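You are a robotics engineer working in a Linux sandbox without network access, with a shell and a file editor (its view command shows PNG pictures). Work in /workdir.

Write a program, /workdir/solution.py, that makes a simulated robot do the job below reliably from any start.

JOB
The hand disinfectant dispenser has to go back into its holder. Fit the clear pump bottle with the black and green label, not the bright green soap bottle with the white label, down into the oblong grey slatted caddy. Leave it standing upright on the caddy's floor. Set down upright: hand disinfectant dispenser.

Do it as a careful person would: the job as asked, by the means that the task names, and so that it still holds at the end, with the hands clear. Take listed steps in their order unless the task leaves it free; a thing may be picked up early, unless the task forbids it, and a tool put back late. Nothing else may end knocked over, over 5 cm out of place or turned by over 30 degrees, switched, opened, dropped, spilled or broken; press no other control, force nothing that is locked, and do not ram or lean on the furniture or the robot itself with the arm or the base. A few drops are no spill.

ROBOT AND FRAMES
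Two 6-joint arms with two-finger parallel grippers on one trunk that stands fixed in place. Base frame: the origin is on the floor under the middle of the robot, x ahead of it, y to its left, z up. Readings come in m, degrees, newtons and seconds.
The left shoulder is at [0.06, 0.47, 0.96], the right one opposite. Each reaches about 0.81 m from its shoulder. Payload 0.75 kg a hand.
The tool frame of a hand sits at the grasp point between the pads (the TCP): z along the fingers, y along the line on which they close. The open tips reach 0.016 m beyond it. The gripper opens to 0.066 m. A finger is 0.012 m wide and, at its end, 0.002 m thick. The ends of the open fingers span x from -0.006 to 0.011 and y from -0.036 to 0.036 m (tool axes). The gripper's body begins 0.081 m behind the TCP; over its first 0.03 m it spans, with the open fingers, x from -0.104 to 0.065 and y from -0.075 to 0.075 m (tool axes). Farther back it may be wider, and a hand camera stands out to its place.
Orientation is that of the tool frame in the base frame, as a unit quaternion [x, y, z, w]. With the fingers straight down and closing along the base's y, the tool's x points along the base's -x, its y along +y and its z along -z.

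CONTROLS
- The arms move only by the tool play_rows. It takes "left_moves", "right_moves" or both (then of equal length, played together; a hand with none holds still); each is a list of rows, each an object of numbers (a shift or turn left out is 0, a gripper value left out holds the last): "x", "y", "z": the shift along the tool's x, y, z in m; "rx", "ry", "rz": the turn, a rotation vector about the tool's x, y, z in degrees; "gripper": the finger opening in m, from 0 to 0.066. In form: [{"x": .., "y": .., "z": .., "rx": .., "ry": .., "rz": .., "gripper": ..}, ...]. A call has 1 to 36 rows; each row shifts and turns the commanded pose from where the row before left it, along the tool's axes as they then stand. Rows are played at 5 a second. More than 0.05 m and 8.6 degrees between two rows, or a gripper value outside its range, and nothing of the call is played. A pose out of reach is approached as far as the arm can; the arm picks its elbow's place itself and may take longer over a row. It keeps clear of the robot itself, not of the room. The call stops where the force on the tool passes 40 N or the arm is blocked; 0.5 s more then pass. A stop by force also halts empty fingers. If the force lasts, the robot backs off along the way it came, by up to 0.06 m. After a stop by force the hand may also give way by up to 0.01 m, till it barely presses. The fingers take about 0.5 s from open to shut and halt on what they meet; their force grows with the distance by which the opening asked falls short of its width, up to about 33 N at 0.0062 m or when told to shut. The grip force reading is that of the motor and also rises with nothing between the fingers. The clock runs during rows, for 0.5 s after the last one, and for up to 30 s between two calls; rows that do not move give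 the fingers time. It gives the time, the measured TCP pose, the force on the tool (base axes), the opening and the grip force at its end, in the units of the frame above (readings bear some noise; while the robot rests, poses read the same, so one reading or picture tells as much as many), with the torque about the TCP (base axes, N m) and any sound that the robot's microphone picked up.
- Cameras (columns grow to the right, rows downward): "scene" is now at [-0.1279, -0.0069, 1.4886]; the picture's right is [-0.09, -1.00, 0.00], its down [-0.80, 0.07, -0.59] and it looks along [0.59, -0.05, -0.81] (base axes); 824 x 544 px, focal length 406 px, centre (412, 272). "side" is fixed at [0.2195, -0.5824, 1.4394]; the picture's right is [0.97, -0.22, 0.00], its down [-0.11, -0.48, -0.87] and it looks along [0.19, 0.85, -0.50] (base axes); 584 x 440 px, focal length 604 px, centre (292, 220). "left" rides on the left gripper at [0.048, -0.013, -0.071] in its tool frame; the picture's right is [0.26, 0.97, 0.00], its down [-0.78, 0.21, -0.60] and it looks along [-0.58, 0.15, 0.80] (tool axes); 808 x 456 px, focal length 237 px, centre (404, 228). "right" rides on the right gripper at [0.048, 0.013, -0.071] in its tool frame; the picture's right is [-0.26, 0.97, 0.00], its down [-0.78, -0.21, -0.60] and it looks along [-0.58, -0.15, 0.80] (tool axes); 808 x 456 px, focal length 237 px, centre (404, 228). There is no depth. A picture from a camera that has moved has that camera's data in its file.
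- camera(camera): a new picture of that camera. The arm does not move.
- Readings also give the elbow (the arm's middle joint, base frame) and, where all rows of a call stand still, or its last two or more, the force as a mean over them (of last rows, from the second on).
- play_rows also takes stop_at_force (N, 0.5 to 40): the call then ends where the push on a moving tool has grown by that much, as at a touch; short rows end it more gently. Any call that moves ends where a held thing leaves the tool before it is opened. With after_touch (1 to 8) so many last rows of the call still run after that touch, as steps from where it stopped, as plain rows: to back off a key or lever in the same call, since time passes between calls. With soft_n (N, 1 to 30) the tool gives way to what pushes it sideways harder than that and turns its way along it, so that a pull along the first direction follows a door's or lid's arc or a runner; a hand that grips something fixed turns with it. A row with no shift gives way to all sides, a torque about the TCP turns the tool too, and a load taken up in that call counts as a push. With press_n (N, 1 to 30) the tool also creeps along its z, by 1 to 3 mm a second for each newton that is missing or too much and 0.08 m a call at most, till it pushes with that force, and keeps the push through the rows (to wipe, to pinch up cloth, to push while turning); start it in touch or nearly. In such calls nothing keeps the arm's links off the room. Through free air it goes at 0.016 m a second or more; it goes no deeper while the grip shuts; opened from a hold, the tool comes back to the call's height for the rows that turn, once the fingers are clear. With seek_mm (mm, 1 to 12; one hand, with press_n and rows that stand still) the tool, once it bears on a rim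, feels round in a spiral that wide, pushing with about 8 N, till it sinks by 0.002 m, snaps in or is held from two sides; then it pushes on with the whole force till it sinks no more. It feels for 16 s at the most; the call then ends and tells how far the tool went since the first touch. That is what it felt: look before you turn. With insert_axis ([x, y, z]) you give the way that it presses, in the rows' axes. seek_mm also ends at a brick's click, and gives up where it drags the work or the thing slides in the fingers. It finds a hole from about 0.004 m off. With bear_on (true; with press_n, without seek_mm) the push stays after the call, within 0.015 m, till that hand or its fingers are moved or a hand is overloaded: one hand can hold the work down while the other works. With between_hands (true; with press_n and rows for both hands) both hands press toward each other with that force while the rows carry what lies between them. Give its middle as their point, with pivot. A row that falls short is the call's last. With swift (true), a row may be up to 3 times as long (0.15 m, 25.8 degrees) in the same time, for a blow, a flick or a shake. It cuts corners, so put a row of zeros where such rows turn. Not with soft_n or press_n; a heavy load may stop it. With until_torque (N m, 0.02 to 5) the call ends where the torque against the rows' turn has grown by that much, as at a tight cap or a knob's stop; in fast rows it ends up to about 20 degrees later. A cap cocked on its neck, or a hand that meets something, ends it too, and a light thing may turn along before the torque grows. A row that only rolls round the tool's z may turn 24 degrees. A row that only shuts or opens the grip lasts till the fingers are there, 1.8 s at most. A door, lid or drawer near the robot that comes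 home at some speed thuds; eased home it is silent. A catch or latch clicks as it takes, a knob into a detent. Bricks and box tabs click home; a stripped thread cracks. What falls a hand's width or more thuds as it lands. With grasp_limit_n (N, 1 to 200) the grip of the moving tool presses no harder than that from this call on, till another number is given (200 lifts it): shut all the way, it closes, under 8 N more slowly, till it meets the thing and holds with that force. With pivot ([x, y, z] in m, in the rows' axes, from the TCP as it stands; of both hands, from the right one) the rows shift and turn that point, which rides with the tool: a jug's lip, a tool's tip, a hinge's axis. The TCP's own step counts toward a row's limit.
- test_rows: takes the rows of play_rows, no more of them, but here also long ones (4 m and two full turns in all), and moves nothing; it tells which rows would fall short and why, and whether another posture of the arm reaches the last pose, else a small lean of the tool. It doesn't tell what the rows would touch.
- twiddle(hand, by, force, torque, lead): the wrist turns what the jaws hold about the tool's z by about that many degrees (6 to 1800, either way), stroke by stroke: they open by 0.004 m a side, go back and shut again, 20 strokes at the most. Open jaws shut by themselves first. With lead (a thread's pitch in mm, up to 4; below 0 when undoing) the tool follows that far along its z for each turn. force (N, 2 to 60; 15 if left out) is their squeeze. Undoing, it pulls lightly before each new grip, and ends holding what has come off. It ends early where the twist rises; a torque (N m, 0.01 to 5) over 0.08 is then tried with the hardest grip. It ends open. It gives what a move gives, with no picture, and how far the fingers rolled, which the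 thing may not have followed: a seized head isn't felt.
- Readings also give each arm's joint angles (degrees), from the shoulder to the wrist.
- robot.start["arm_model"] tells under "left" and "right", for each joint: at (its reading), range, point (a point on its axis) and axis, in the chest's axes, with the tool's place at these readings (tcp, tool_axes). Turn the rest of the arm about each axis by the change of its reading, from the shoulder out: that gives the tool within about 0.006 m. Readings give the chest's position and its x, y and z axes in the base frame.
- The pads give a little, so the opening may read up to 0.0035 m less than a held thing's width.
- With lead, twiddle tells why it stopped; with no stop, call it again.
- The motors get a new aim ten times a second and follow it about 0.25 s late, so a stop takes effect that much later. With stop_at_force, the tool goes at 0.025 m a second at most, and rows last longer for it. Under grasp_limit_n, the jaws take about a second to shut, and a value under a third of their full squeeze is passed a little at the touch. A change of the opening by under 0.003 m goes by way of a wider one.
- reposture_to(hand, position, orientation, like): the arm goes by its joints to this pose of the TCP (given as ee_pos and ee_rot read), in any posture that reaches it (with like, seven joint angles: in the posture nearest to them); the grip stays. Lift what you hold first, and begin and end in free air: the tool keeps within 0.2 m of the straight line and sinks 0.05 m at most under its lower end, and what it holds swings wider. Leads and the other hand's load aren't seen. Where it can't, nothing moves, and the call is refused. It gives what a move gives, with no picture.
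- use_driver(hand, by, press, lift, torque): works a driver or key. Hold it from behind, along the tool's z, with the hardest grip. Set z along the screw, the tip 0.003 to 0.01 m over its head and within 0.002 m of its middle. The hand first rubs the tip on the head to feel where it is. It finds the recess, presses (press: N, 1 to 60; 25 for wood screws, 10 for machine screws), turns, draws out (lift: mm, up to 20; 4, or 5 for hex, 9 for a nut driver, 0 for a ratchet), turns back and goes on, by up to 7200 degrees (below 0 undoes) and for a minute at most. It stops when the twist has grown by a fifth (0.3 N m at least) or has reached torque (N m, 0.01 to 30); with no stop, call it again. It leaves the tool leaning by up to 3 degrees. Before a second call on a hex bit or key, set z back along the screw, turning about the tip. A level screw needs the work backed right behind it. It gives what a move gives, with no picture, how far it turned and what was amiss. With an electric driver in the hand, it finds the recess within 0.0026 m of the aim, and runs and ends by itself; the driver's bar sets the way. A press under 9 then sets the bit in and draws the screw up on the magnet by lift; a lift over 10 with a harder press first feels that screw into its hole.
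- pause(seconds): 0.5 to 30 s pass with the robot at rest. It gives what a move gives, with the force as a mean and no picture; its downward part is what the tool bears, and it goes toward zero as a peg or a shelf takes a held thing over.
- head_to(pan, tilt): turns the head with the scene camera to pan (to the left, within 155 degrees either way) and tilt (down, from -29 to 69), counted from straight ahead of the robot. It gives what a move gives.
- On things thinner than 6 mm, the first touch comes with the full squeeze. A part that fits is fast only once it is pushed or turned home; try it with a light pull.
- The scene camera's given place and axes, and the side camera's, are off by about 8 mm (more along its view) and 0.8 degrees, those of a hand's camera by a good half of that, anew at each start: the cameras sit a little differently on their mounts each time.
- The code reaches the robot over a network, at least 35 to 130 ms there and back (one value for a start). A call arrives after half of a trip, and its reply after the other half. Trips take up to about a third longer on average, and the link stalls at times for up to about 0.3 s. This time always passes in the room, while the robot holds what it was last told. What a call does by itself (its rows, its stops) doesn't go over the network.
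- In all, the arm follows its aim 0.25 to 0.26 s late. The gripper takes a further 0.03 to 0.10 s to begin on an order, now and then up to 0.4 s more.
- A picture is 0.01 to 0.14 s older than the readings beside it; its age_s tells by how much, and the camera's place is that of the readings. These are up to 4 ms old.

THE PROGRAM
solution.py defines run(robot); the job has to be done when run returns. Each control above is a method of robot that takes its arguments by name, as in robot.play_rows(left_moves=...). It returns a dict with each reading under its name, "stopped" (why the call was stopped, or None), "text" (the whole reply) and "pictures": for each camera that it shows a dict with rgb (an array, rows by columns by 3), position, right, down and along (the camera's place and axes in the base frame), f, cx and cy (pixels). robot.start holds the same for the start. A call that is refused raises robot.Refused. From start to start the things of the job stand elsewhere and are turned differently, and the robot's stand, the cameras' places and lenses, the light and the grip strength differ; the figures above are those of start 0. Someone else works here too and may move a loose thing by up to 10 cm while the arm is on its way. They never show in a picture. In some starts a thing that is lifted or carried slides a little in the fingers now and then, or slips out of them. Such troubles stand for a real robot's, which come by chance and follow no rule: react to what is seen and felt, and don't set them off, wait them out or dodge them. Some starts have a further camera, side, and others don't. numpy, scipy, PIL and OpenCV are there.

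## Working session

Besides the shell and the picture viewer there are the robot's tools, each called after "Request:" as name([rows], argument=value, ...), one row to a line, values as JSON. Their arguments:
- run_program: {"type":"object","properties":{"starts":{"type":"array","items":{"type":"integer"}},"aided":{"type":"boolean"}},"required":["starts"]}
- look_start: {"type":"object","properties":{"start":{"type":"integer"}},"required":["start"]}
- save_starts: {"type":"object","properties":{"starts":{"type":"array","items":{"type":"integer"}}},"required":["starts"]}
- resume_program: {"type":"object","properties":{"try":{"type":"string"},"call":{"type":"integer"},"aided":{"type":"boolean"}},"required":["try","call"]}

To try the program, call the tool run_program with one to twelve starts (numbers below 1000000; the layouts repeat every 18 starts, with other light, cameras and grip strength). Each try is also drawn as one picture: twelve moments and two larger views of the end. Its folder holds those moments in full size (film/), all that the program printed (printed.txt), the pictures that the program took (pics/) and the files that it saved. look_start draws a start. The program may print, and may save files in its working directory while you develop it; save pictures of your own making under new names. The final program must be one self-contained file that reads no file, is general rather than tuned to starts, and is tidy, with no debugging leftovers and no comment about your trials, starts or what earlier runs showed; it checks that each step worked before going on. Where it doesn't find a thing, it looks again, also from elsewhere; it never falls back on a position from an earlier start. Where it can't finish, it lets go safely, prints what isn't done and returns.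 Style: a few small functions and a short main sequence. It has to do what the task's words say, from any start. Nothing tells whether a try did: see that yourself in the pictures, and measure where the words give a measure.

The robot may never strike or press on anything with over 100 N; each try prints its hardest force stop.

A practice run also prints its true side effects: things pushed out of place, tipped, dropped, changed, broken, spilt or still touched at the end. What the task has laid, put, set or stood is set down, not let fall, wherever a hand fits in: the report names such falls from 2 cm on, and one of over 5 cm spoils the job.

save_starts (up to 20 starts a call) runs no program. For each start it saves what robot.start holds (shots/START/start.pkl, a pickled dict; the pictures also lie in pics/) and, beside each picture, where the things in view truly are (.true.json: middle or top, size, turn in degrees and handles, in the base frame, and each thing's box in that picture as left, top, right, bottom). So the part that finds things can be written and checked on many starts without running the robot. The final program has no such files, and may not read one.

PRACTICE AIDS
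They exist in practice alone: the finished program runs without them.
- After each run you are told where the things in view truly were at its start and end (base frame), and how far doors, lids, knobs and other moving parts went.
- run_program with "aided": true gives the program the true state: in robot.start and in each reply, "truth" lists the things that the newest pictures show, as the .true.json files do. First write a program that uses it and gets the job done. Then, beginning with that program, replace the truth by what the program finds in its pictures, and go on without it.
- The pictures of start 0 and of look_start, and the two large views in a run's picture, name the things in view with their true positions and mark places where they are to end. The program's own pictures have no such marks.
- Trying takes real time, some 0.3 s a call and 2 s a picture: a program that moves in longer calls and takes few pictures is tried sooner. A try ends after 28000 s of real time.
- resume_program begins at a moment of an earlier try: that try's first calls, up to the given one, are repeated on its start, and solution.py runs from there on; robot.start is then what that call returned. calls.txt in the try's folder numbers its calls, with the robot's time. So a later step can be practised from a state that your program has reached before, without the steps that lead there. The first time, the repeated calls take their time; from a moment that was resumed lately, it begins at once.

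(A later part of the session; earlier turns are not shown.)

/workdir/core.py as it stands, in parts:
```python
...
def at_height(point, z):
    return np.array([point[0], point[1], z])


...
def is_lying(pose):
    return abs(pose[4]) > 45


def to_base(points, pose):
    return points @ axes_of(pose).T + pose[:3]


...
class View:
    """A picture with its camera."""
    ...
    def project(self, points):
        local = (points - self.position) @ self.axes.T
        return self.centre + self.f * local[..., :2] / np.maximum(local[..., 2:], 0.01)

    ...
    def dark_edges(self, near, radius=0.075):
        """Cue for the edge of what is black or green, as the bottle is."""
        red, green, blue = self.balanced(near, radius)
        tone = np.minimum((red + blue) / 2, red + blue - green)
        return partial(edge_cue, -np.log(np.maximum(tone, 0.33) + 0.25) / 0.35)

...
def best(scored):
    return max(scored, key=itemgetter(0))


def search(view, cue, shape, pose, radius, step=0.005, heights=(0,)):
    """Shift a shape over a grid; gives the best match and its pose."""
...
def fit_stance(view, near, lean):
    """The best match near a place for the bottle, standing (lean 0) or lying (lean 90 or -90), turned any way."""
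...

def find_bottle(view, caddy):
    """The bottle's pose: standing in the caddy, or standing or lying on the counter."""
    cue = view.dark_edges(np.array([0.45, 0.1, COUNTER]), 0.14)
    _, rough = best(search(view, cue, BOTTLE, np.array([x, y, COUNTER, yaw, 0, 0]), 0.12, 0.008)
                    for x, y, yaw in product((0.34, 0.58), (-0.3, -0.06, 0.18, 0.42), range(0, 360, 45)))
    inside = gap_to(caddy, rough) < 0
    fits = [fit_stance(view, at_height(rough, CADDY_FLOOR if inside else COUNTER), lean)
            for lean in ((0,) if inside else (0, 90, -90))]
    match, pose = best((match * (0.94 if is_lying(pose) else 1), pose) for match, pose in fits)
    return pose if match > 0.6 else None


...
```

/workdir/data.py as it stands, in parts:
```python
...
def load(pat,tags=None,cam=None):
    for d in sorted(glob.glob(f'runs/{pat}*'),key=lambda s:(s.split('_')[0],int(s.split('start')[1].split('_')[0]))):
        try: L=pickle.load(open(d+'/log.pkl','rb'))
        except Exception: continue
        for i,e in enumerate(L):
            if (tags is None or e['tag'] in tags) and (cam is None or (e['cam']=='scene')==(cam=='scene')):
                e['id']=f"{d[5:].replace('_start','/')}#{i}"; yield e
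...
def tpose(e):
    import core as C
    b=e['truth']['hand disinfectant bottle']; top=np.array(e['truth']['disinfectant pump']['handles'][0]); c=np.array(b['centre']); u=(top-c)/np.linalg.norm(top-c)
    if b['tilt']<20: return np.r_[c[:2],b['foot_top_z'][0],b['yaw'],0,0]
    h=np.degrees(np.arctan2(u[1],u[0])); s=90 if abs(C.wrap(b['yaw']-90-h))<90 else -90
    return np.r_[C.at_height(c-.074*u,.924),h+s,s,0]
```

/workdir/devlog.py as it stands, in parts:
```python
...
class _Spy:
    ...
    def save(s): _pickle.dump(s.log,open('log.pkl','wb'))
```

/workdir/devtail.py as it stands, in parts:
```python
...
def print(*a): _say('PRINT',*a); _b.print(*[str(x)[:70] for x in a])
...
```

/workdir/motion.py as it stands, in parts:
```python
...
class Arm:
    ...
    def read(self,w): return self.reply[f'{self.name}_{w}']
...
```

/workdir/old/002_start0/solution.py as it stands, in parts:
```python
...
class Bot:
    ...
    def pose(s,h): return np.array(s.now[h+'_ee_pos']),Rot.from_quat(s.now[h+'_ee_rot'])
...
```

View /workdir/pics/a263.png

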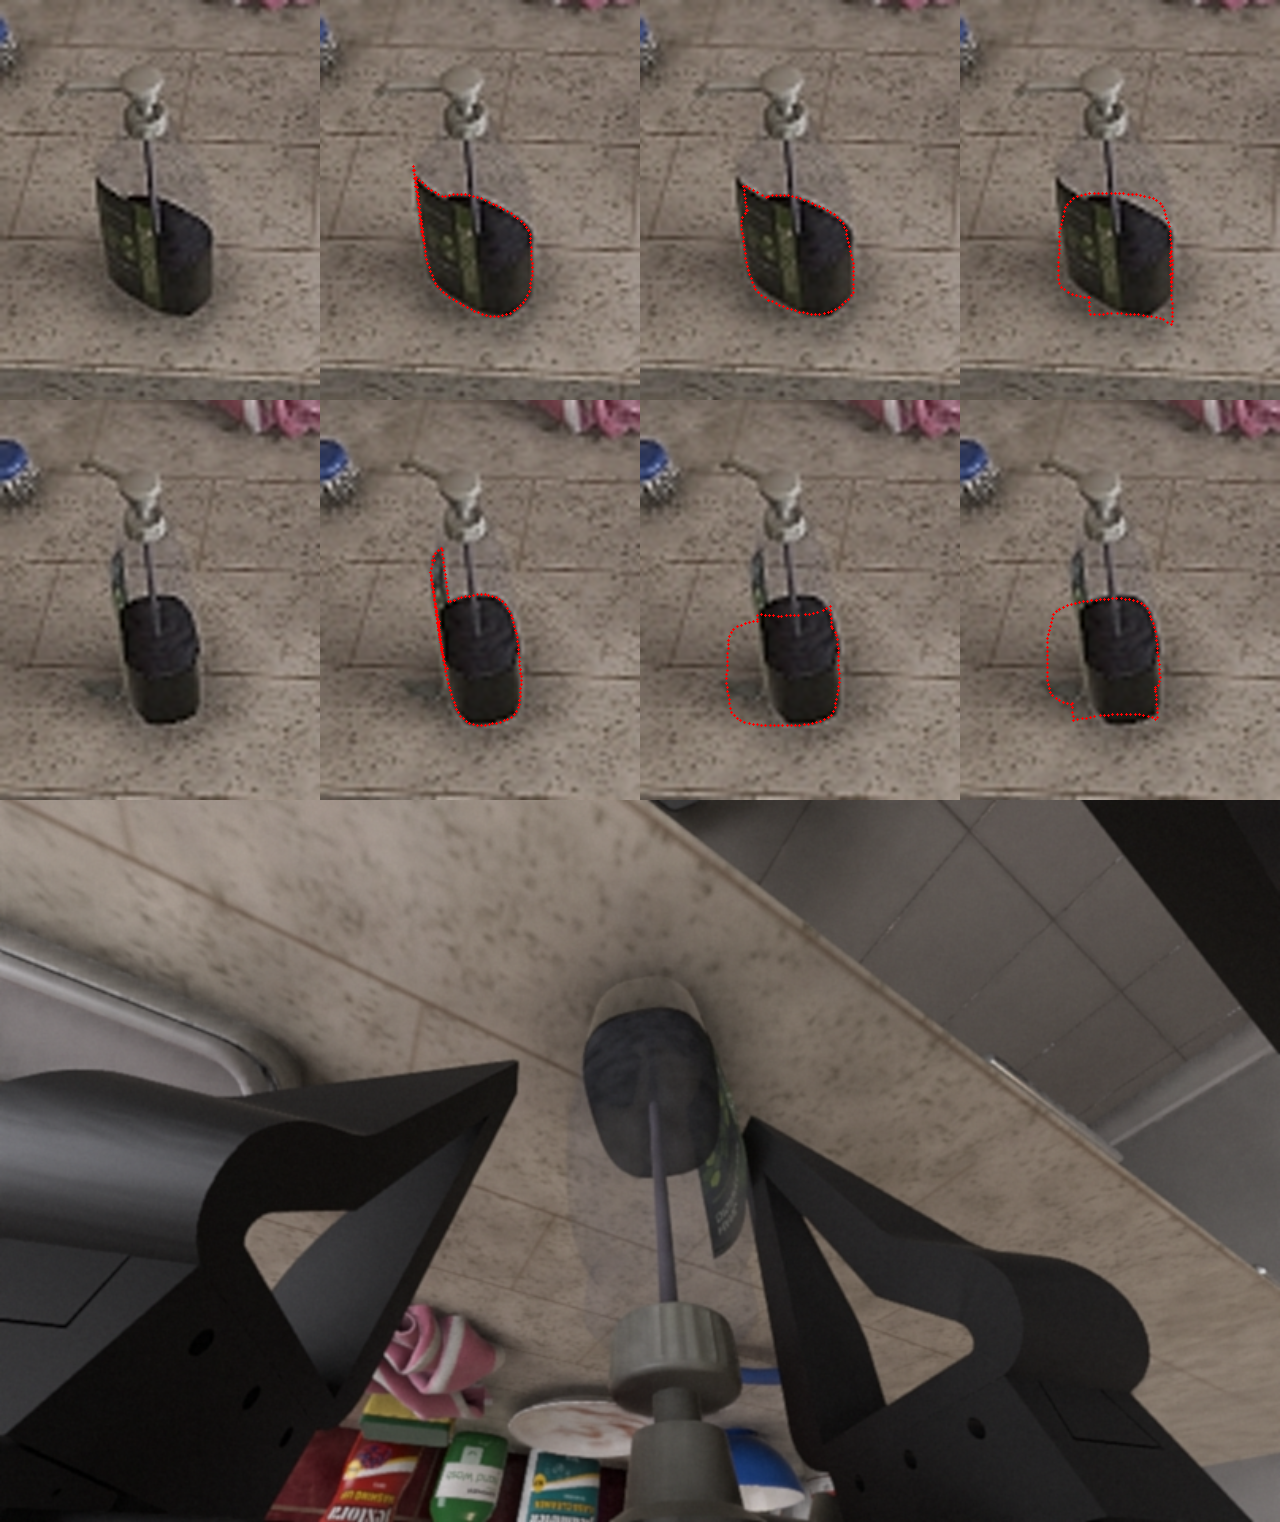

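```bash
cd /workdir && cat data.py | head -60; nproc; ls runs | sed 's/_.*//' | uniq -c | awk '{printf "%s:%s ",$2,$1}'; ls runs/*/log.pkl | wc -l; du -sh runs; cat topple.py
```

```text
import pickle,glob,numpy as np
np.set_printoptions(suppress=True,linewidth=200,precision=3)
def load(pat,tags=None,cam=None):
    for d in sorted(glob.glob(f'runs/{pat}*'),key=lambda s:(s.split('_')[0],int(s.split('start')[1].split('_')[0]))):
        try: L=pickle.load(open(d+'/log.pkl','rb'))
        except Exception: continue
        for i,e in enumerate(L):
            if (tags is None or e['tag'] in tags) and (cam is None or (e['cam']=='scene')==(cam=='scene')):
                e['id']=f"{d[5:].replace('_start','/')}#{i}"; yield e
def tb(e):
    b=e['truth']['hand disinfectant bottle']; top=np.array(e['truth']['disinfectant pump']['handles'][0]); c=np.array(b['centre'])
    if b['tilt']==0: return np.array([*c[:2],b['foot_top_z'][0],b['yaw']])
    return np.array([*(c-(top-c)*0.074/0.099),b['yaw']])
def tc(e):
    c=e['truth']['sink caddy_top']; return np.array([*c['top'][:2],0.9,c['yaw']])
def shots():
    import os
    from summ import truth
    for s in sorted(map(int,os.listdir('shots'))):
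        d=pickle.load(open(f'shots/{s}/start.pkl','rb'))
        yield dict(id=f's{s}',tag='start',cam='scene',pic=d['pictures']['scene'],truth=truth(s),state=d)
def tpose(e):
    import core as C
    b=e['truth']['hand disinfectant bottle']; top=np.array(e['truth']['disinfectant pump']['handles'][0]); c=np.array(b['centre']); u=(top-c)/np.linalg.norm(top-c)
    if b['tilt']<20: return np.r_[c[:2],b['foot_top_z'][0],b['yaw'],0,0]
    h=np.degrees(np.arctan2(u[1],u[0])); s=90 if abs(C.wrap(b['yaw']-90-h))<90 else -90
    return np.r_[C.at_height(c-.074*u,.924),h+s,s,0]
2
003:12 004:6 005:1 006:11 007:1 008:8 011:1 012:12 013:1 014:12 015:1 016:1 017:1 018:1 019:6 020:1 021:1 022:6 023:1 024:6 025:4 026:12 027:8 028:1 029:8 030:4 031:3 032:12 033:8 034:1 035:3 036:1 037:1 038:1 039:12 040:1 041:4 042:12 043:1 044:1 045:4 046:4 047:4 048:1 049:1 050:4 051:4 052:4 053:1 054:1 055:1 056:1 057:1 058:1 059:1 060:1 061:1 062:1 063:1 064:5 065:12 201
8.0G	runs

def _true(R):
    b=R.truth['hand disinfectant bottle']; top=np.array(R.truth['disinfectant pump']['handles'][0]); c=np.array(b['centre']); u=(top-c)/np.linalg.norm(top-c)
    if b['tilt']<20: return np.r_[c[:2],b['foot_top_z'][0],b['yaw'],0,0]
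    h=np.degrees(np.arctan2(u[1],u[0])); s=90 if abs(wrap(b['yaw']-90-h))<90 else -90
    return np.r_[at_height(c-.074*u,.924),h+s,s,0]
def _j7(arm,q,turn):
    w=arm.wrist(q,turn); r=arm.slopes(q,turn)[1]; f=np.cos(r)*level(w)+np.sin(r)*UP; l=turn.inv().apply(f)
    return np.degrees(np.arctan2(l[1],-l[0]))
def _run(robot):
    arms = [Arm(robot, name) for name in ("left", "right")]
    for arm in arms:
        arm.calibrate(robot.start["pictures"][arm.name]); arm.park()
    rng=np.random.default_rng(int(abs(robot.start['left_ee_pos'][0])*1e5)+SEED)
    robot.head_to(pan=3,tilt=45)
    for k in range(7):
        view,seen,caddy=survey(robot,arms); T=_true(robot)
        _say('TRUE',T,robot.truth['hand disinfectant bottle']['tilt']); _b.print('%d:%d'%(robot.truth['hand disinfectant bottle']['tilt'],wrap(T[3]-T[4])),end=' ')
        if k==6 or T[2]<.89: break
        if T[4]==0:
            if k==5: break
            g=list(grasps(arms,T,(35,30,25),(0,-10,10,-20,20)))
            if not g: return
            _,arm,h,p=best(g); t=Transfer(robot,Plan(arm,h,p,T[:3],h,False),T,caddy); t.approach(); arm.grip(0)
            arm.move(arm.aim+.05*UP)
            for _ in range(500):
                q=np.array([caddy[0]+rng.uniform(-.1,0.02),caddy[1]+rng.uniform(.22,.36),1.0]); hh=rng.uniform(-140,140); ro=rng.choice([-58,58])
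                turn=Rotation.from_rotvec(np.radians(ro)*ahead(hh))*facing(hh,p)
                if arm.ease(q,turn)>.6 and abs(_j7(arm,q,turn))<150 and arm.ease(q,facing(hh,p))>.6 and abs(hh-h)<150 and gap_to(caddy,q+.15*ahead(hh-np.sign(ro)*90))>.03: break
            else: return
            arm.move(q+.03*UP,facing(hh,p)); arm.hover(q-.005*UP,turn); arm.play([{'gripper':OPEN},{},dict(arm.row_to(arm.aim-.045*turn.apply(UP),arm.aim_turn)),dict(arm.row_to(arm.aim-.045*turn.apply(UP),arm.aim_turn))]); arm.park()
        else:
            if not attempt(lambda: stand_up(arms,T if USE_TRUTH else seen)): return
USE_TRUTH=False
SEED=1
_lg=Arm.let_go
def _lg2(s):
    if s.holds(): s.robot.camera(camera=s.name)
    _lg(s)
Arm.let_go=_lg2
```

```bash
cd /workdir && cat > t48.py <<'E'
# collect parked-arm head pictures with fresh truth
import data,pickle,numpy as np,collections
out=[];cnt=collections.Counter()
for e in data.load('0',cam='scene'):
    s=e['state']
    try:
        if abs(s['left_ee_pos'][1])<.5 or abs(s['right_ee_pos'][1])<.5: continue
        if 'hand disinfectant bottle' not in e['truth']: cnt['notruth']+=1; continue
        b=e['truth']['hand disinfectant bottle']
        if b['centre'][2]>.976 or b['centre'][2]<.9: continue
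        if b['tilt']<3: T=np.r_[b['centre'][:2],.9,b['yaw'],0,0]
        else: T=data.tpose(e)
    except KeyError as k: cnt[str(k)]+=1; continue
    out.append(dict(id=e['id'],pic=e['pic'],T=T,tilt=b['tilt'],tag=e['tag'])); cnt[T[4]]+=1
print(cnt); pickle.dump(out,open('t48.pkl','wb'))
E
time python t48.py
```

```text
Counter({np.float64(0.0): 456, 'notruth': 90, np.float64(90.0): 44, np.float64(-90.0): 43, "'disinfectant pump'": 5})
real	0m12.444s
user	0m1.115s
sys	0m2.856s
```

```bash
cd /workdir && cat > t49.py <<'E'
import os; os.environ['OMP_NUM_THREADS']='1'; os.environ['OPENBLAS_NUM_THREADS']='1'
import pickle,numpy as np,core as C,multiprocessing as mp,cv2
cv2.setNumThreads(0)
D=pickle.load(open('t48.pkl','rb'))
def f(i):
    e=D[i]; v=C.View(e['pic']); T=e['T']
    cue=v.dark_edges(np.array([0.45,0.1,.9]),0.14); m=C.to_base(.03*C.UP,T)
    _,rough=C.best(C.search(v,cue,C.BOTTLE,np.array([m[0],m[1],.9,yaw,0,0]),0.056,0.008) for yaw in range(0,360,45))
    return [C.fit_stance(v,C.at_height(rough,.9),lean) for lean in (0,90,-90)]
with mp.Pool(2) as p: R=p.map(f,range(len(D)),8)
pickle.dump(R,open('t49.pkl','wb'))
E
time python t49.py
cat > t50.py <<'E'
import pickle,numpy as np,core as C
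np.set_printoptions(suppress=True,precision=2,linewidth=200)
D=pickle.load(open('t48.pkl','rb'));R=pickle.load(open('t49.pkl','rb'))
S=[];L=[]
for e,r in zip(D,R):
    l=C.best(r[1:]); (S if e['T'][4]==0 else L).append((round(l[0]/r[0][0],2),e['id'],round(r[0][0],2),round(l[0],2),'roll',round(l[1][5]),'yaw',round(e['T'][3]),e['tilt']))
for x in sorted(S)[-22:]: print('S',*x)
for x in sorted(L)[:16]: print('L',*x)
print('rolls of lying',np.sort([abs(x[5]) for x in L]))
print('standing match',np.percentile([x[2] for x in S],[0,1,2,5,10,50]))
print('lying match',np.percentile([x[3] for x in L],[0,1,2,5,10,50]))
E
python t50.py
```

```text
S 0.99 008/30#0 0.93 0.92 roll -45 yaw -127 0
S 0.99 012/47#14 0.93 0.93 roll -43 yaw -117 0
S 0.99 012/47#7 0.94 0.93 roll -40 yaw -115 0
S 0.99 033/227#6 0.94 0.93 roll -40 yaw -119 0
S 1.0 025/207#15 0.87 0.87 roll 12 yaw 132 0
S 1.0 041/228#5 0.91 0.91 roll -46 yaw -128 0
S 1.0 045/246#12 0.93 0.93 roll -45 yaw -118 0
S 1.0 064/241#61 0.9 0.9 roll -51 yaw -118 0
S 1.01 024/209#0 0.92 0.93 roll -45 yaw -122 0
S 1.01 033/225#13 0.93 0.94 roll -48 yaw -128 0
S 1.01 033/227#0 0.94 0.95 roll -41 yaw -122 0
S 1.01 041/228#0 0.92 0.93 roll -47 yaw -127 0
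S 1.01 045/246#0 0.92 0.92 roll -49 yaw -127 0
S 1.01 045/246#6 0.91 0.92 roll -50 yaw -124 0
S 1.01 047/246#0 0.92 0.92 roll -49 yaw -127 0
S 1.01 050/246#0 0.92 0.92 roll -49 yaw -127 0
S 1.02 003/12#0 0.9 0.92 roll -48 yaw -127 0
S 1.02 006/11#0 0.93 0.95 roll -48 yaw -122 0
S 1.02 022/209#0 0.93 0.94 roll -46 yaw -122 0
S 1.02 046/246#0 0.91 0.92 roll -49 yaw -127 0
S 1.05 003/3#9 0.81 0.85 roll -52 yaw 40 0
S 1.1 003/3#18 0.77 0.85 roll -47 yaw 48 0
L 0.92 046/254#12 0.59 0.54 roll -6 yaw -253 90
L 0.97 027/218#33 0.84 0.82 roll 9 yaw -5 87
L 0.98 027/218#49 0.84 0.82 roll 9 yaw -5 87
L 0.99 027/218#25 0.84 0.83 roll 3 yaw -5 87
L 0.99 027/218#41 0.84 0.83 roll 8 yaw -5 87
L 1.0 027/218#55 0.84 0.84 roll 3 yaw -5 87
L 1.07 019/203#6 0.79 0.84 roll -7 yaw -62 90
L 1.08 019/203#4 0.79 0.85 roll -6 yaw -64 90
L 1.14 027/218#16 0.59 0.66 roll -16 yaw -188 85
L 1.17 027/218#7 0.72 0.84 roll 4 yaw -180 84
L 1.18 027/218#18 0.56 0.66 roll -16 yaw -188 85
L 1.18 052/241#6 0.81 0.96 roll 3 yaw -247 90
L 1.19 028/218#3 0.71 0.85 roll 4 yaw -180 84
L 1.2 019/202#15 0.81 0.97 roll -3 yaw -68 90
L 1.23 027/218#10 0.68 0.83 roll 5 yaw -180 84
L 1.23 046/246#6 0.63 0.78 roll 6 yaw 196 89
rolls of lying [ 0  1  1  1  1  2  2  2  2  2  2  2  3  3  3  3  3  3  3  3  3  3  4  4  4  4  4  4  4  4  4  4  5  5  5  5  5  5  6  6  6  6  6  6  7  7  7  7  8  8  8  8  8  8  8  9  9  9  9  9 10 10 10 11 11 11
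 11 11 11 11 13 13 13 14 14 14 15 15 15 15 15 15 16 16 16 17 32]
standing match [0.64 0.66 0.67 0.73 0.8  0.91]
lying match [0.54 0.64 0.66 0.72 0.76 0.83]
real	7m45.901s
user	15m10.827s
sys	0m2.486s
```

```bash
cd /workdir && cat > t50.py <<'E'
import pickle,numpy as np,core as C,cv2
from PIL import Image
np.set_printoptions(suppress=True,precision=2,linewidth=200)
D=pickle.load(open('t48.pkl','rb'));R=pickle.load(open('t49.pkl','rb'))
S=[];L=[]
for i,(e,r) in enumerate(zip(D,R)):
    l=C.best((m*np.cos(np.radians(p[5])),p) for m,p in r[1:]); (S if e['T'][4]==0 else L).append((round(l[0]/r[0][0],2),e['id'],round(r[0][0],2),round(l[0],2),'roll',round(l[1][5]),'yaw',round(e['T'][3]),e['tilt'],i))
for x in sorted(S)[-10:]: print('S',*x)
for x in sorted(L)[:14]: print('L',*x)
tiles=[]
for x in sorted(S)[-4:]+[sorted(L)[k] for k in (0,1,6,8)]:
    e=D[x[-1]]; v=C.View(e['pic']); u=v.project(e['T'][:3]).astype(int); x0,y0=u[0]-55,u[1]-75
    tiles.append(cv2.resize(np.asarray(e['pic']['rgb'])[y0:y0+130,x0:x0+110],None,fx=3,fy=3,interpolation=cv2.INTER_CUBIC))
Image.fromarray(np.vstack([np.hstack(tiles[:4]),np.hstack(tiles[4:])])).save('pics/amb.png')
E
python t50.py
```

```text
S 0.89 006/17#4 0.99 0.88 roll -7 yaw -86 0 38
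S 0.89 012/53#0 0.98 0.87 roll -22 yaw -86 0 68
S 0.89 021/208#2 0.9 0.8 roll -20 yaw 85 0 104
S 0.89 022/207#9 0.94 0.84 roll 0 yaw 101 0 133
S 0.91 012/53#6 0.98 0.89 roll -14 yaw -88 0 69
S 0.91 036/208#2 0.93 0.85 roll -9 yaw 97 0 295
S 0.92 019/202#4 0.98 0.9 roll 6 yaw -48 0 79
S 0.93 003/3#27 0.73 0.68 roll 6 yaw 42 0 5
S 0.96 022/202#10 0.84 0.81 roll 5 yaw 130 0 115
S 0.98 025/207#15 0.87 0.85 roll 12 yaw 132 0 193
L 0.91 046/254#12 0.59 0.54 roll -6 yaw -253 90 365
L 0.96 027/218#33 0.84 0.81 roll 9 yaw -5 87 215
L 0.96 027/218#49 0.84 0.81 roll 9 yaw -5 87 217
L 0.98 027/218#41 0.84 0.82 roll 8 yaw -5 87 216
L 0.99 027/218#25 0.84 0.83 roll 3 yaw -5 87 214
L 1.0 027/218#55 0.84 0.84 roll 3 yaw -5 87 218
L 1.06 019/203#6 0.79 0.84 roll -7 yaw -62 90 86
L 1.08 019/203#4 0.79 0.85 roll -6 yaw -64 90 85
L 1.09 027/218#16 0.59 0.64 roll -16 yaw -188 85 211
L 1.13 027/218#18 0.56 0.63 roll -16 yaw -188 85 212
L 1.16 027/218#7 0.72 0.84 roll 4 yaw -180 84 209
L 1.17 052/241#6 0.81 0.96 roll 3 yaw -247 90 472
L 1.18 028/218#8 0.66 0.78 roll -17 yaw -180 84 222
L 1.19 028/218#3 0.71 0.85 roll 4 yaw -180 84 220
```

View /workdir/pics/amb.png

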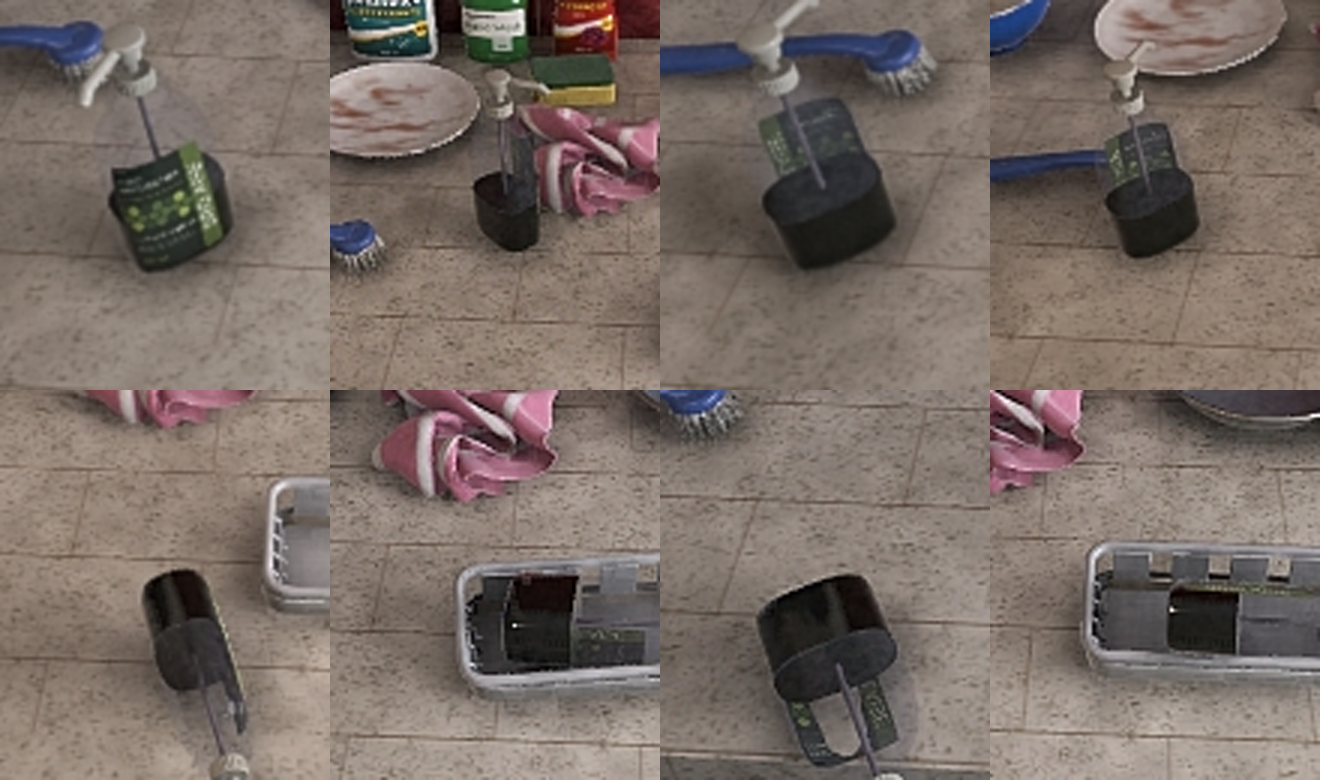

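```bash
cd /workdir && python - <<'E'
s=open('core.py').read()
old="""    match, pose = best((match * (0.94 if is_lying(pose) else 1), pose) for match, pose in fits)
"""
new="""    match, pose = best((match * likelihood(pose), pose) for match, pose in fits)
"""
assert old in s
s=s.replace(old,new)
s=s.replace("""def find_bottle(view, caddy):
""",'''def likelihood(pose):
    """The bottle more likely stands than lies, and if it lies then flat on its broad side."""
    return 0.96 * np.cos(np.radians(pose[5])) if is_lying(pose) else 1.0


def find_bottle(view, caddy):
''')
open('core.py','w').write(s)
E
python t47.py | head -3; cp core.py core_v10.py; cp core.py solution.py
```

```text
{'position': [-0.1183, 0.0047, 1.5017], 'right': [0.0527, -0.9986, 0.0], 'down': [-0.7052, -0.0372, -0.7081], 'along': [0.7071, 0.0373, -0.7062], 'f': 308.7, 'cx': 412.0, 'cy': 272.0, 'age_s': 0.027}
032_scene [  0.379   0.111   0.9   238.267   0.      0.   ]
   0 0.927 [  0.379   0.111   0.9   238.667   0.      0.   ]
```

Request:
run_program(starts=[272,273,274,275,276,277,278,279,280,281,282,283])

```text
start 272: the program ran to its end; ended at 87 s after 70 calls; force stops 0; side effects: none; picture: runs/066_start272/film.png
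truly, at the start (base frame, m): hand disinfectant bottle middle [0.451, 0.117, 0.974], turned 38.0 degrees; sink caddy top [0.46, -0.08, 0.907], turned -90.0 degrees; steel wool tuft middle [0.458, -0.144, 0.915], turned -90.0 degrees; sink caddy middle [0.46, -0.08, 0.926], turned -90.0 degrees; drip tray middle [0.46, -0.08, 0.908], turned -90.0 degrees; disinfectant pump middle [0.448, 0.109, 1.065], slid to -0.0 (shut 0.0, open 0.009); teaspoon middle [0.57, 0.79, 0.907], turned -80.0 degrees; mug middle [0.61, 0.63, 0.947], turned -120.0 degrees; measuring jug middle [0.615, 1.0, 0.972], turned -70.0 degrees; store cupboard drawer middle [0.55, -0.092, 0.777], slid to 0.0 (shut 0.0, open 0.595); tumbler middle [0.71, 0.82, 0.946], turned -90.0 degrees; dish brush middle [0.54, 0.42, 0.92], turned -90.0 degrees; pan cupboard drawer middle [0.55, 0.517, 0.777], slid to 0.0 (shut 0.0, open 0.595)
truly, at the end (base frame, m): hand disinfectant bottle middle [0.469, -0.077, 0.981], turned 85.0 degrees; sink caddy top [0.46, -0.08, 0.907], turned -90.0 degrees; sink plug middle [0.36, -0.6, 0.913], turned -90.0 degrees; dish brush middle [0.54, 0.42, 0.92], turned -90.0 degrees; mug middle [0.61, 0.63, 0.947], turned -120.0 degrees; teaspoon middle [0.57, 0.79, 0.907], turned -80.0 degrees
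truly, parts that move: disinfectant pump slides from 0 (shut) to 9 (open) mm: -0 at the start, -0 to -0 on the way, -0 at the end; store cupboard drawer slides from 0 (shut) to 595 (open) mm: 0 at the start, 0 to 0 on the way, 0 at the end; pan cupboard drawer slides from 0 (shut) to 595 (open) mm: 0 at the start, 0 to 0 on the way, 0 at the end
Trouble: the bottle slid in the fingers
The dispenser stands in the caddy.

start 273: the program ran to its end; ended at 53 s after 41 calls; force stops 0; side effects: none; picture: runs/066_start273/film.png
truly, at the start (base frame, m): hand disinfectant bottle middle [0.537, 0.083, 0.974], turned 44.0 degrees; sink caddy top [0.51, -0.13, 0.907], turned -90.0 degrees; steel wool tuft middle [0.508, -0.194, 0.915], turned -90.0 degrees; sink caddy middle [0.51, -0.13, 0.926], turned -90.0 degrees; drip tray middle [0.51, -0.13, 0.908], turned -90.0 degrees; disinfectant pump middle [0.535, 0.074, 1.065], slid to -0.0 (shut 0.0, open 0.009); teaspoon middle [0.62, 0.74, 0.907], turned -80.0 degrees; mug middle [0.66, 0.58, 0.947], turned -120.0 degrees; measuring jug middle [0.665, 0.95, 0.972], turned -70.0 degrees; store cupboard drawer middle [0.6, -0.142, 0.777], slid to 0.0 (shut 0.0, open 0.595)
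truly, at the end (base frame, m): hand disinfectant bottle middle [0.519, -0.129, 0.981], turned 91.0 degrees; sink caddy top [0.51, -0.13, 0.907], turned -90.0 degrees; sink plug middle [0.41, -0.65, 0.913], turned -90.0 degrees; mug middle [0.66, 0.58, 0.947], turned -120.0 degrees; dish brush middle [0.59, 0.37, 0.92], turned -90.0 degrees; teaspoon middle [0.62, 0.74, 0.907], turned -80.0 degrees
truly, parts that move: disinfectant pump slides from 0 (shut) to 9 (open) mm: -0 at the start, -0 to -0 on the way, -0 at the end; store cupboard drawer slides from 0 (shut) to 595 (open) mm: 0 at the start, 0 to 0 on the way, 0 at the end; pan cupboard drawer slides from 0 (shut) to 595 (open) mm: 0 at the start, 0 to 0 on the way, 0 at the end
The dispenser stands in the caddy.

start 274: the program ran to its end; ended at 53 s after 43 calls; force stops 0; side effects: none; picture: runs/066_start274/film.png
truly, at the start (base frame, m): hand disinfectant bottle middle [0.37, 0.233, 0.974], turned -14.0 degrees; sink caddy top [0.46, -0.03, 0.907], turned -90.0 degrees; disinfectant pump middle [0.362, 0.23, 1.065], slid to -0.0 (shut 0.0, open 0.009); sink caddy middle [0.46, -0.03, 0.926], turned -90.0 degrees; steel wool tuft middle [0.458, -0.094, 0.915], turned -90.0 degrees; drip tray middle [0.46, -0.03, 0.908], turned -90.0 degrees; dish brush middle [0.54, 0.47, 0.92], turned -90.0 degrees; store cupboard drawer middle [0.55, -0.042, 0.777], slid to 0.0 (shut 0.0, open 0.595); dish cloth middle [0.711, 0.169, 0.914], its own corners [[0.672, 0.2, 0.901], [0.628, 0.125, 0.902], [0.794, 0.098, 0.901], [0.803, 0.268, 0.904]], 29% lying open
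truly, at the end (base frame, m): hand disinfectant bottle middle [0.461, -0.021, 0.981], turned -89.0 degrees; sink caddy top [0.46, -0.03, 0.907], turned -90.0 degrees; sink plug middle [0.36, -0.55, 0.913], turned -90.0 degrees; dish brush middle [0.54, 0.47, 0.92], turned -90.0 degrees; mug middle [0.61, 0.68, 0.947], turned -120.0 degrees; sink plug middle [0.36, -0.85, 0.913], turned -90.0 degrees
truly, parts that move: disinfectant pump slides from 0 (shut) to 9 (open) mm: -0 at the start, -0 to -0 on the way, -0 at the end; store cupboard drawer slides from 0 (shut) to 595 (open) mm: 0 at the start, 0 to 0 on the way, 0 at the end; pan cupboard drawer slides from 0 (shut) to 595 (open) mm: 0 at the start, 0 to 0 on the way, 0 at the end
The dispenser stands in the caddy.

start 275: the program ran to its end; ended at 55 s after 47 calls; force stops 0; side effects: none; picture: runs/066_start275/film.png
truly, at the start (base frame, m): hand disinfectant bottle middle [0.321, 0.233, 0.974], turned -4.0 degrees; sink caddy top [0.46, -0.08, 0.907], turned -90.0 degrees; disinfectant pump middle [0.314, 0.229, 1.065], slid to -0.0 (shut 0.0, open 0.009); sink caddy middle [0.46, -0.08, 0.926], turned -90.0 degrees; steel wool tuft middle [0.458, -0.144, 0.915], turned -90.0 degrees; drip tray middle [0.46, -0.08, 0.908], turned -90.0 degrees; dish brush middle [0.54, 0.42, 0.92], turned -90.0 degrees; store cupboard drawer middle [0.55, -0.092, 0.777], slid to 0.0 (shut 0.0, open 0.595)
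truly, at the end (base frame, m): hand disinfectant bottle middle [0.463, -0.044, 0.981], turned -84.0 degrees; sink caddy top [0.46, -0.08, 0.907], turned -90.0 degrees; sink plug middle [0.36, -0.6, 0.913], turned -90.0 degrees; dish brush middle [0.54, 0.42, 0.92], turned -90.0 degrees; mug middle [0.61, 0.63, 0.947], turned -120.0 degrees; teaspoon middle [0.57, 0.79, 0.907], turned -80.0 degrees
truly, parts that move: disinfectant pump slides from 0 (shut) to 9 (open) mm: -0 at the start, -0 to -0 on the way, -0 at the end; store cupboard drawer slides from 0 (shut) to 595 (open) mm: 0 at the start, 0 to 0 on the way, 0 at the end; pan cupboard drawer slides from 0 (shut) to 595 (open) mm: 0 at the start, 0 to 0 on the way, 0 at the end
The dispenser stands in the caddy.

start 276: the program ran to its end; ended at 50 s after 40 calls; force stops 0; side effects: none; picture: runs/066_start276/film.png
truly, at the start (base frame, m): hand disinfectant bottle middle [0.29, 0.157, 0.974], turned -70.0 degrees; sink caddy top [0.46, -0.08, 0.907], turned -90.0 degrees; disinfectant pump middle [0.283, 0.162, 1.065], slid to -0.0 (shut 0.0, open 0.009); steel wool tuft middle [0.458, -0.145, 0.915], turned -90.0 degrees; sink caddy middle [0.46, -0.08, 0.926], turned -90.0 degrees; drip tray middle [0.46, -0.08, 0.908], turned -90.0 degrees; dish brush middle [0.54, 0.42, 0.92], turned -90.0 degrees; store cupboard drawer middle [0.55, -0.092, 0.777], slid to 0.0 (shut 0.0, open 0.595)
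truly, at the end (base frame, m): hand disinfectant bottle middle [0.459, -0.055, 0.981], turned -84.0 degrees; sink caddy top [0.46, -0.08, 0.907], turned -90.0 degrees; sink plug middle [0.36, -0.6, 0.913], turned -90.0 degrees; dish brush middle [0.54, 0.42, 0.92], turned -90.0 degrees; mug middle [0.61, 0.63, 0.947], turned -120.0 degrees; teaspoon middle [0.57, 0.79, 0.907], turned -80.0 degrees
truly, parts that move: disinfectant pump slides from 0 (shut) to 9 (open) mm: -0 at the start, -0 to -0 on the way, -0 at the end; store cupboard drawer slides from 0 (shut) to 595 (open) mm: 0 at the start, 0 to 0 on the way, 0 at the end
The dispenser stands in the caddy.

start 277: the program ran to its end; ended at 54 s after 43 calls; force stops 0; side effects: none; picture: runs/066_start277/film.png
truly, at the start (base frame, m): hand disinfectant bottle middle [0.508, 0.291, 0.974], turned 30.0 degrees; sink caddy top [0.51, -0.03, 0.907], turned -90.0 degrees; sink caddy middle [0.51, -0.03, 0.926], turned -90.0 degrees; steel wool tuft middle [0.508, -0.094, 0.915], turned -90.0 degrees; drip tray middle [0.51, -0.03, 0.908], turned -90.0 degrees; disinfectant pump middle [0.504, 0.283, 1.065], slid to -0.0 (shut 0.0, open 0.009)
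truly, at the end (base frame, m): hand disinfectant bottle middle [0.511, -0.013, 0.981], turned -77.0 degrees; sink caddy top [0.51, -0.03, 0.907], turned -90.0 degrees; sink plug middle [0.41, -0.55, 0.913], turned -90.0 degrees; dish brush middle [0.59, 0.47, 0.92], turned -90.0 degrees; sink plug middle [0.41, -0.85, 0.913], turned -90.0 degrees; mug middle [0.66, 0.68, 0.947], turned -120.0 degrees
truly, parts that move: disinfectant pump slides from 0 (shut) to 9 (open) mm: -0 at the start, -0 to -0 on the way, -0 at the end; store cupboard drawer slides from 0 (shut) to 595 (open) mm: 0 at the start, 0 to 0 on the way, 0 at the end; pan cupboard drawer slides from 0 (shut) to 595 (open) mm: 0 at the start, 0 to 0 on the way, 0 at the end
The dispenser stands in the caddy.

start 278: the program ran to its end; ended at 48 s after 40 calls; force stops 0; side effects: none; picture: runs/066_start278/film.png
truly, at the start (base frame, m): hand disinfectant bottle middle [0.563, 0.205, 0.974], turned 179.0 degrees; sink caddy top [0.51, -0.03, 0.907], turned -90.0 degrees; steel wool tuft middle [0.508, -0.094, 0.915], turned -90.0 degrees; sink caddy middle [0.51, -0.03, 0.926], turned -90.0 degrees; drip tray middle [0.51, -0.03, 0.908], turned -90.0 degrees; disinfectant pump middle [0.57, 0.21, 1.065], slid to -0.0 (shut 0.0, open 0.009)
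truly, at the end (base frame, m): hand disinfectant bottle middle [0.516, -0.01, 0.981], turned 104.0 degrees; sink caddy top [0.51, -0.03, 0.907], turned -90.0 degrees; sink plug middle [0.41, -0.55, 0.913], turned -90.0 degrees; dish brush middle [0.59, 0.47, 0.92], turned -90.0 degrees; sink plug middle [0.41, -0.85, 0.913], turned -90.0 degrees; mug middle [0.66, 0.68, 0.947], turned -120.0 degrees
truly, parts that move: disinfectant pump slides from 0 (shut) to 9 (open) mm: -0 at the start, -0 to -0 on the way, -0 at the end; store cupboard drawer slides from 0 (shut) to 595 (open) mm: 0 at the start, 0 to 0 on the way, 0 at the end; pan cupboard drawer slides from 0 (shut) to 595 (open) mm: 0 at the start, 0 to 0 on the way, 0 at the end; washing-up liquid flip lid turns from 0 (shut) to 150 (open) degrees: -0 at the start, -0 to -0 on the way, -0 at the end
The dispenser stands in the caddy.

start 279: the program ran to its end; ended at 55 s after 45 calls; force stops 0; side effects: none; picture: runs/066_start279/film.png
truly, at the start (base frame, m): hand disinfectant bottle middle [0.365, 0.072, 0.974], turned -172.0 degrees; sink caddy top [0.46, -0.13, 0.907], turned -90.0 degrees; disinfectant pump middle [0.371, 0.078, 1.065], slid to -0.0 (shut 0.0, open 0.009); steel wool tuft middle [0.458, -0.194, 0.915], turned -90.0 degrees; sink caddy middle [0.46, -0.13, 0.926], turned -90.0 degrees; drip tray middle [0.46, -0.13, 0.908], turned -90.0 degrees; store cupboard drawer middle [0.55, -0.142, 0.777], slid to 0.0 (shut 0.0, open 0.595); dish brush middle [0.54, 0.37, 0.92], turned -90.0 degrees; rubber glove middle [0.673, -0.339, 0.914]
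truly, at the end (base frame, m): hand disinfectant bottle middle [0.465, -0.123, 0.981], turned -94.0 degrees; sink caddy top [0.46, -0.13, 0.907], turned -90.0 degrees; sink plug middle [0.36, -0.65, 0.913], turned -90.0 degrees; mug middle [0.61, 0.58, 0.947], turned -120.0 degrees; dish brush middle [0.54, 0.37, 0.92], turned -90.0 degrees; teaspoon middle [0.57, 0.74, 0.907], turned -80.0 degrees; rubber glove middle [0.657, -0.415, 0.924]
truly, parts that move: disinfectant pump slides from 0 (shut) to 9 (open) mm: -0 at the start, -0 to -0 on the way, -0 at the end; store cupboard drawer slides from 0 (shut) to 595 (open) mm: 0 at the start, 0 to 0 on the way, 0 at the end
The dispenser stands in the caddy.

start 280: the program ran to its end; ended at 52 s after 42 calls; force stops 0; side effects: none; picture: runs/066_start280/film.png
truly, at the start (base frame, m): hand disinfectant bottle middle [0.432, 0.161, 0.974], turned 121.0 degrees; sink caddy top [0.46, -0.08, 0.907], turned -90.0 degrees; disinfectant pump middle [0.44, 0.157, 1.065], slid to -0.0 (shut 0.0, open 0.009); steel wool tuft middle [0.458, -0.144, 0.915], turned -90.0 degrees; sink caddy middle [0.46, -0.08, 0.926], turned -90.0 degrees; drip tray middle [0.46, -0.08, 0.908], turned -90.0 degrees; dish brush middle [0.54, 0.42, 0.92], turned -90.0 degrees; store cupboard drawer middle [0.55, -0.092, 0.777], slid to 0.0 (shut 0.0, open 0.595); dish cloth middle [0.711, 0.119, 0.914], its own corners [[0.672, 0.15, 0.901], [0.628, 0.075, 0.902], [0.794, 0.048, 0.901], [0.803, 0.218, 0.904]], 29% lying open
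truly, at the end (base frame, m): hand disinfectant bottle middle [0.46, -0.055, 0.981], turned 91.0 degrees; sink caddy top [0.46, -0.08, 0.907], turned -90.0 degrees; sink plug middle [0.36, -0.6, 0.913], turned -90.0 degrees; dish brush middle [0.54, 0.42, 0.92], turned -90.0 degrees; mug middle [0.61, 0.63, 0.947], turned -120.0 degrees; teaspoon middle [0.57, 0.79, 0.907], turned -80.0 degrees
truly, parts that move: disinfectant pump slides from 0 (shut) to 9 (open) mm: -0 at the start, -0 to -0 on the way, -0 at the end; store cupboard drawer slides from 0 (shut) to 595 (open) mm: 0 at the start, 0 to 0 on the way, 0 at the end; pan cupboard drawer slides from 0 (shut) to 595 (open) mm: 0 at the start, 0 to 0 on the way, 0 at the end
The dispenser stands in the caddy.

start 281: the program ran to its end; ended at 57 s after 47 calls; force stops 0; side effects: none; picture: runs/066_start281/film.png
truly, at the start (base frame, m): hand disinfectant bottle middle [0.361, 0.139, 0.974], turned -122.0 degrees; sink caddy top [0.51, -0.13, 0.907], turned -90.0 degrees; disinfectant pump middle [0.36, 0.148, 1.065], slid to -0.0 (shut 0.0, open 0.009); steel wool tuft middle [0.508, -0.195, 0.915], turned -90.0 degrees; sink caddy middle [0.51, -0.13, 0.926], turned -90.0 degrees; drip tray middle [0.51, -0.13, 0.908], turned -90.0 degrees; dish brush middle [0.59, 0.37, 0.92], turned -90.0 degrees
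truly, at the end (base frame, m): hand disinfectant bottle middle [0.501, -0.107, 0.981], turned -89.0 degrees; sink caddy top [0.51, -0.13, 0.907], turned -90.0 degrees; sink plug middle [0.41, -0.65, 0.913], turned -90.0 degrees; mug middle [0.66, 0.58, 0.947], turned -120.0 degrees; dish brush middle [0.59, 0.37, 0.92], turned -90.0 degrees; teaspoon middle [0.62, 0.74, 0.907], turned -80.0 degrees
truly, parts that move: disinfectant pump slides from 0 (shut) to 9 (open) mm: -0 at the start, -0 to -0 on the way, -0 at the end; store cupboard drawer slides from 0 (shut) to 595 (open) mm: 0 at the start, 0 to 0 on the way, 0 at the end
The dispenser stands in the caddy.

start 282: the program ran to its end; ended at 59 s after 48 calls; force stops 0; side effects: none; picture: runs/066_start282/film.png
truly, at the start (base frame, m): hand disinfectant bottle middle [0.431, 0.126, 0.974], turned -127.0 degrees; sink caddy top [0.51, -0.23, 0.907], turned -90.0 degrees; disinfectant pump middle [0.431, 0.135, 1.065], slid to -0.0 (shut 0.0, open 0.009); sink caddy middle [0.51, -0.23, 0.926], turned -90.0 degrees; teaspoon middle [0.62, 0.64, 0.907], turned -80.0 degrees; drip tray middle [0.51, -0.23, 0.908], turned -90.0 degrees; steel wool tuft middle [0.508, -0.295, 0.915], turned -90.0 degrees; measuring jug middle [0.665, 0.85, 0.972], turned -70.0 degrees; mug middle [0.66, 0.48, 0.947], turned -120.0 degrees; tumbler middle [0.76, 0.67, 0.946], turned -90.0 degrees
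truly, at the end (base frame, m): hand disinfectant bottle middle [0.515, -0.22, 0.981], turned -91.0 degrees; sink caddy top [0.51, -0.23, 0.907], turned -90.0 degrees; sink plug middle [0.41, -0.75, 0.913], turned -90.0 degrees; disinfectant pump middle [0.51, -0.213, 1.072], slid to -0.0 (shut 0.0, open 0.009); steel wool tuft middle [0.508, -0.295, 0.915], turned -90.0 degrees; teaspoon middle [0.62, 0.64, 0.907], turned -80.0 degrees; mug middle [0.66, 0.48, 0.947], turned -120.0 degrees
truly, parts that move: disinfectant pump slides from 0 (shut) to 9 (open) mm: -0 at the start, -0 to -0 on the way, -0 at the end; store cupboard drawer slides from 0 (shut) to 595 (open) mm: 0 at the start, 0 to 0 on the way, 0 at the end; pan cupboard drawer slides from 0 (shut) to 595 (open) mm: 0 at the start, 0 to 0 on the way, 0 at the end
The dispenser stands in the caddy.

start 283: the program ran to its end; ended at 50 s after 41 calls; force stops 0; side effects: none; picture: runs/066_start283/film.png
truly, at the start (base frame, m): hand disinfectant bottle middle [0.391, 0.121, 0.974], turned 34.0 degrees; sink caddy top [0.46, -0.08, 0.907], turned -90.0 degrees; disinfectant pump middle [0.388, 0.113, 1.065], slid to -0.0 (shut 0.0, open 0.009); sink caddy middle [0.46, -0.08, 0.926], turned -90.0 degrees; steel wool tuft middle [0.458, -0.145, 0.915], turned -90.0 degrees; drip tray middle [0.46, -0.08, 0.908], turned -90.0 degrees; store cupboard drawer middle [0.55, -0.092, 0.777], slid to 0.0 (shut 0.0, open 0.595); dish brush middle [0.54, 0.42, 0.92], turned -90.0 degrees
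truly, at the end (base frame, m): hand disinfectant bottle middle [0.466, -0.073, 0.981], turned 92.0 degrees; sink caddy top [0.46, -0.08, 0.907], turned -90.0 degrees; sink plug middle [0.36, -0.6, 0.913], turned -90.0 degrees; dish brush middle [0.54, 0.42, 0.92], turned -90.0 degrees; mug middle [0.61, 0.63, 0.947], turned -120.0 degrees; teaspoon middle [0.57, 0.79, 0.907], turned -80.0 degrees; sink plug middle [0.36, -0.9, 0.913], turned -90.0 degrees
truly, parts that move: disinfectant pump slides from 0 (shut) to 9 (open) mm: -0 at the start, -0 to -0 on the way, -0 at the end; store cupboard drawer slides from 0 (shut) to 595 (open) mm: 0 at the start, 0 to 0 on the way, 0 at the end
The dispenser stands in the caddy.
```

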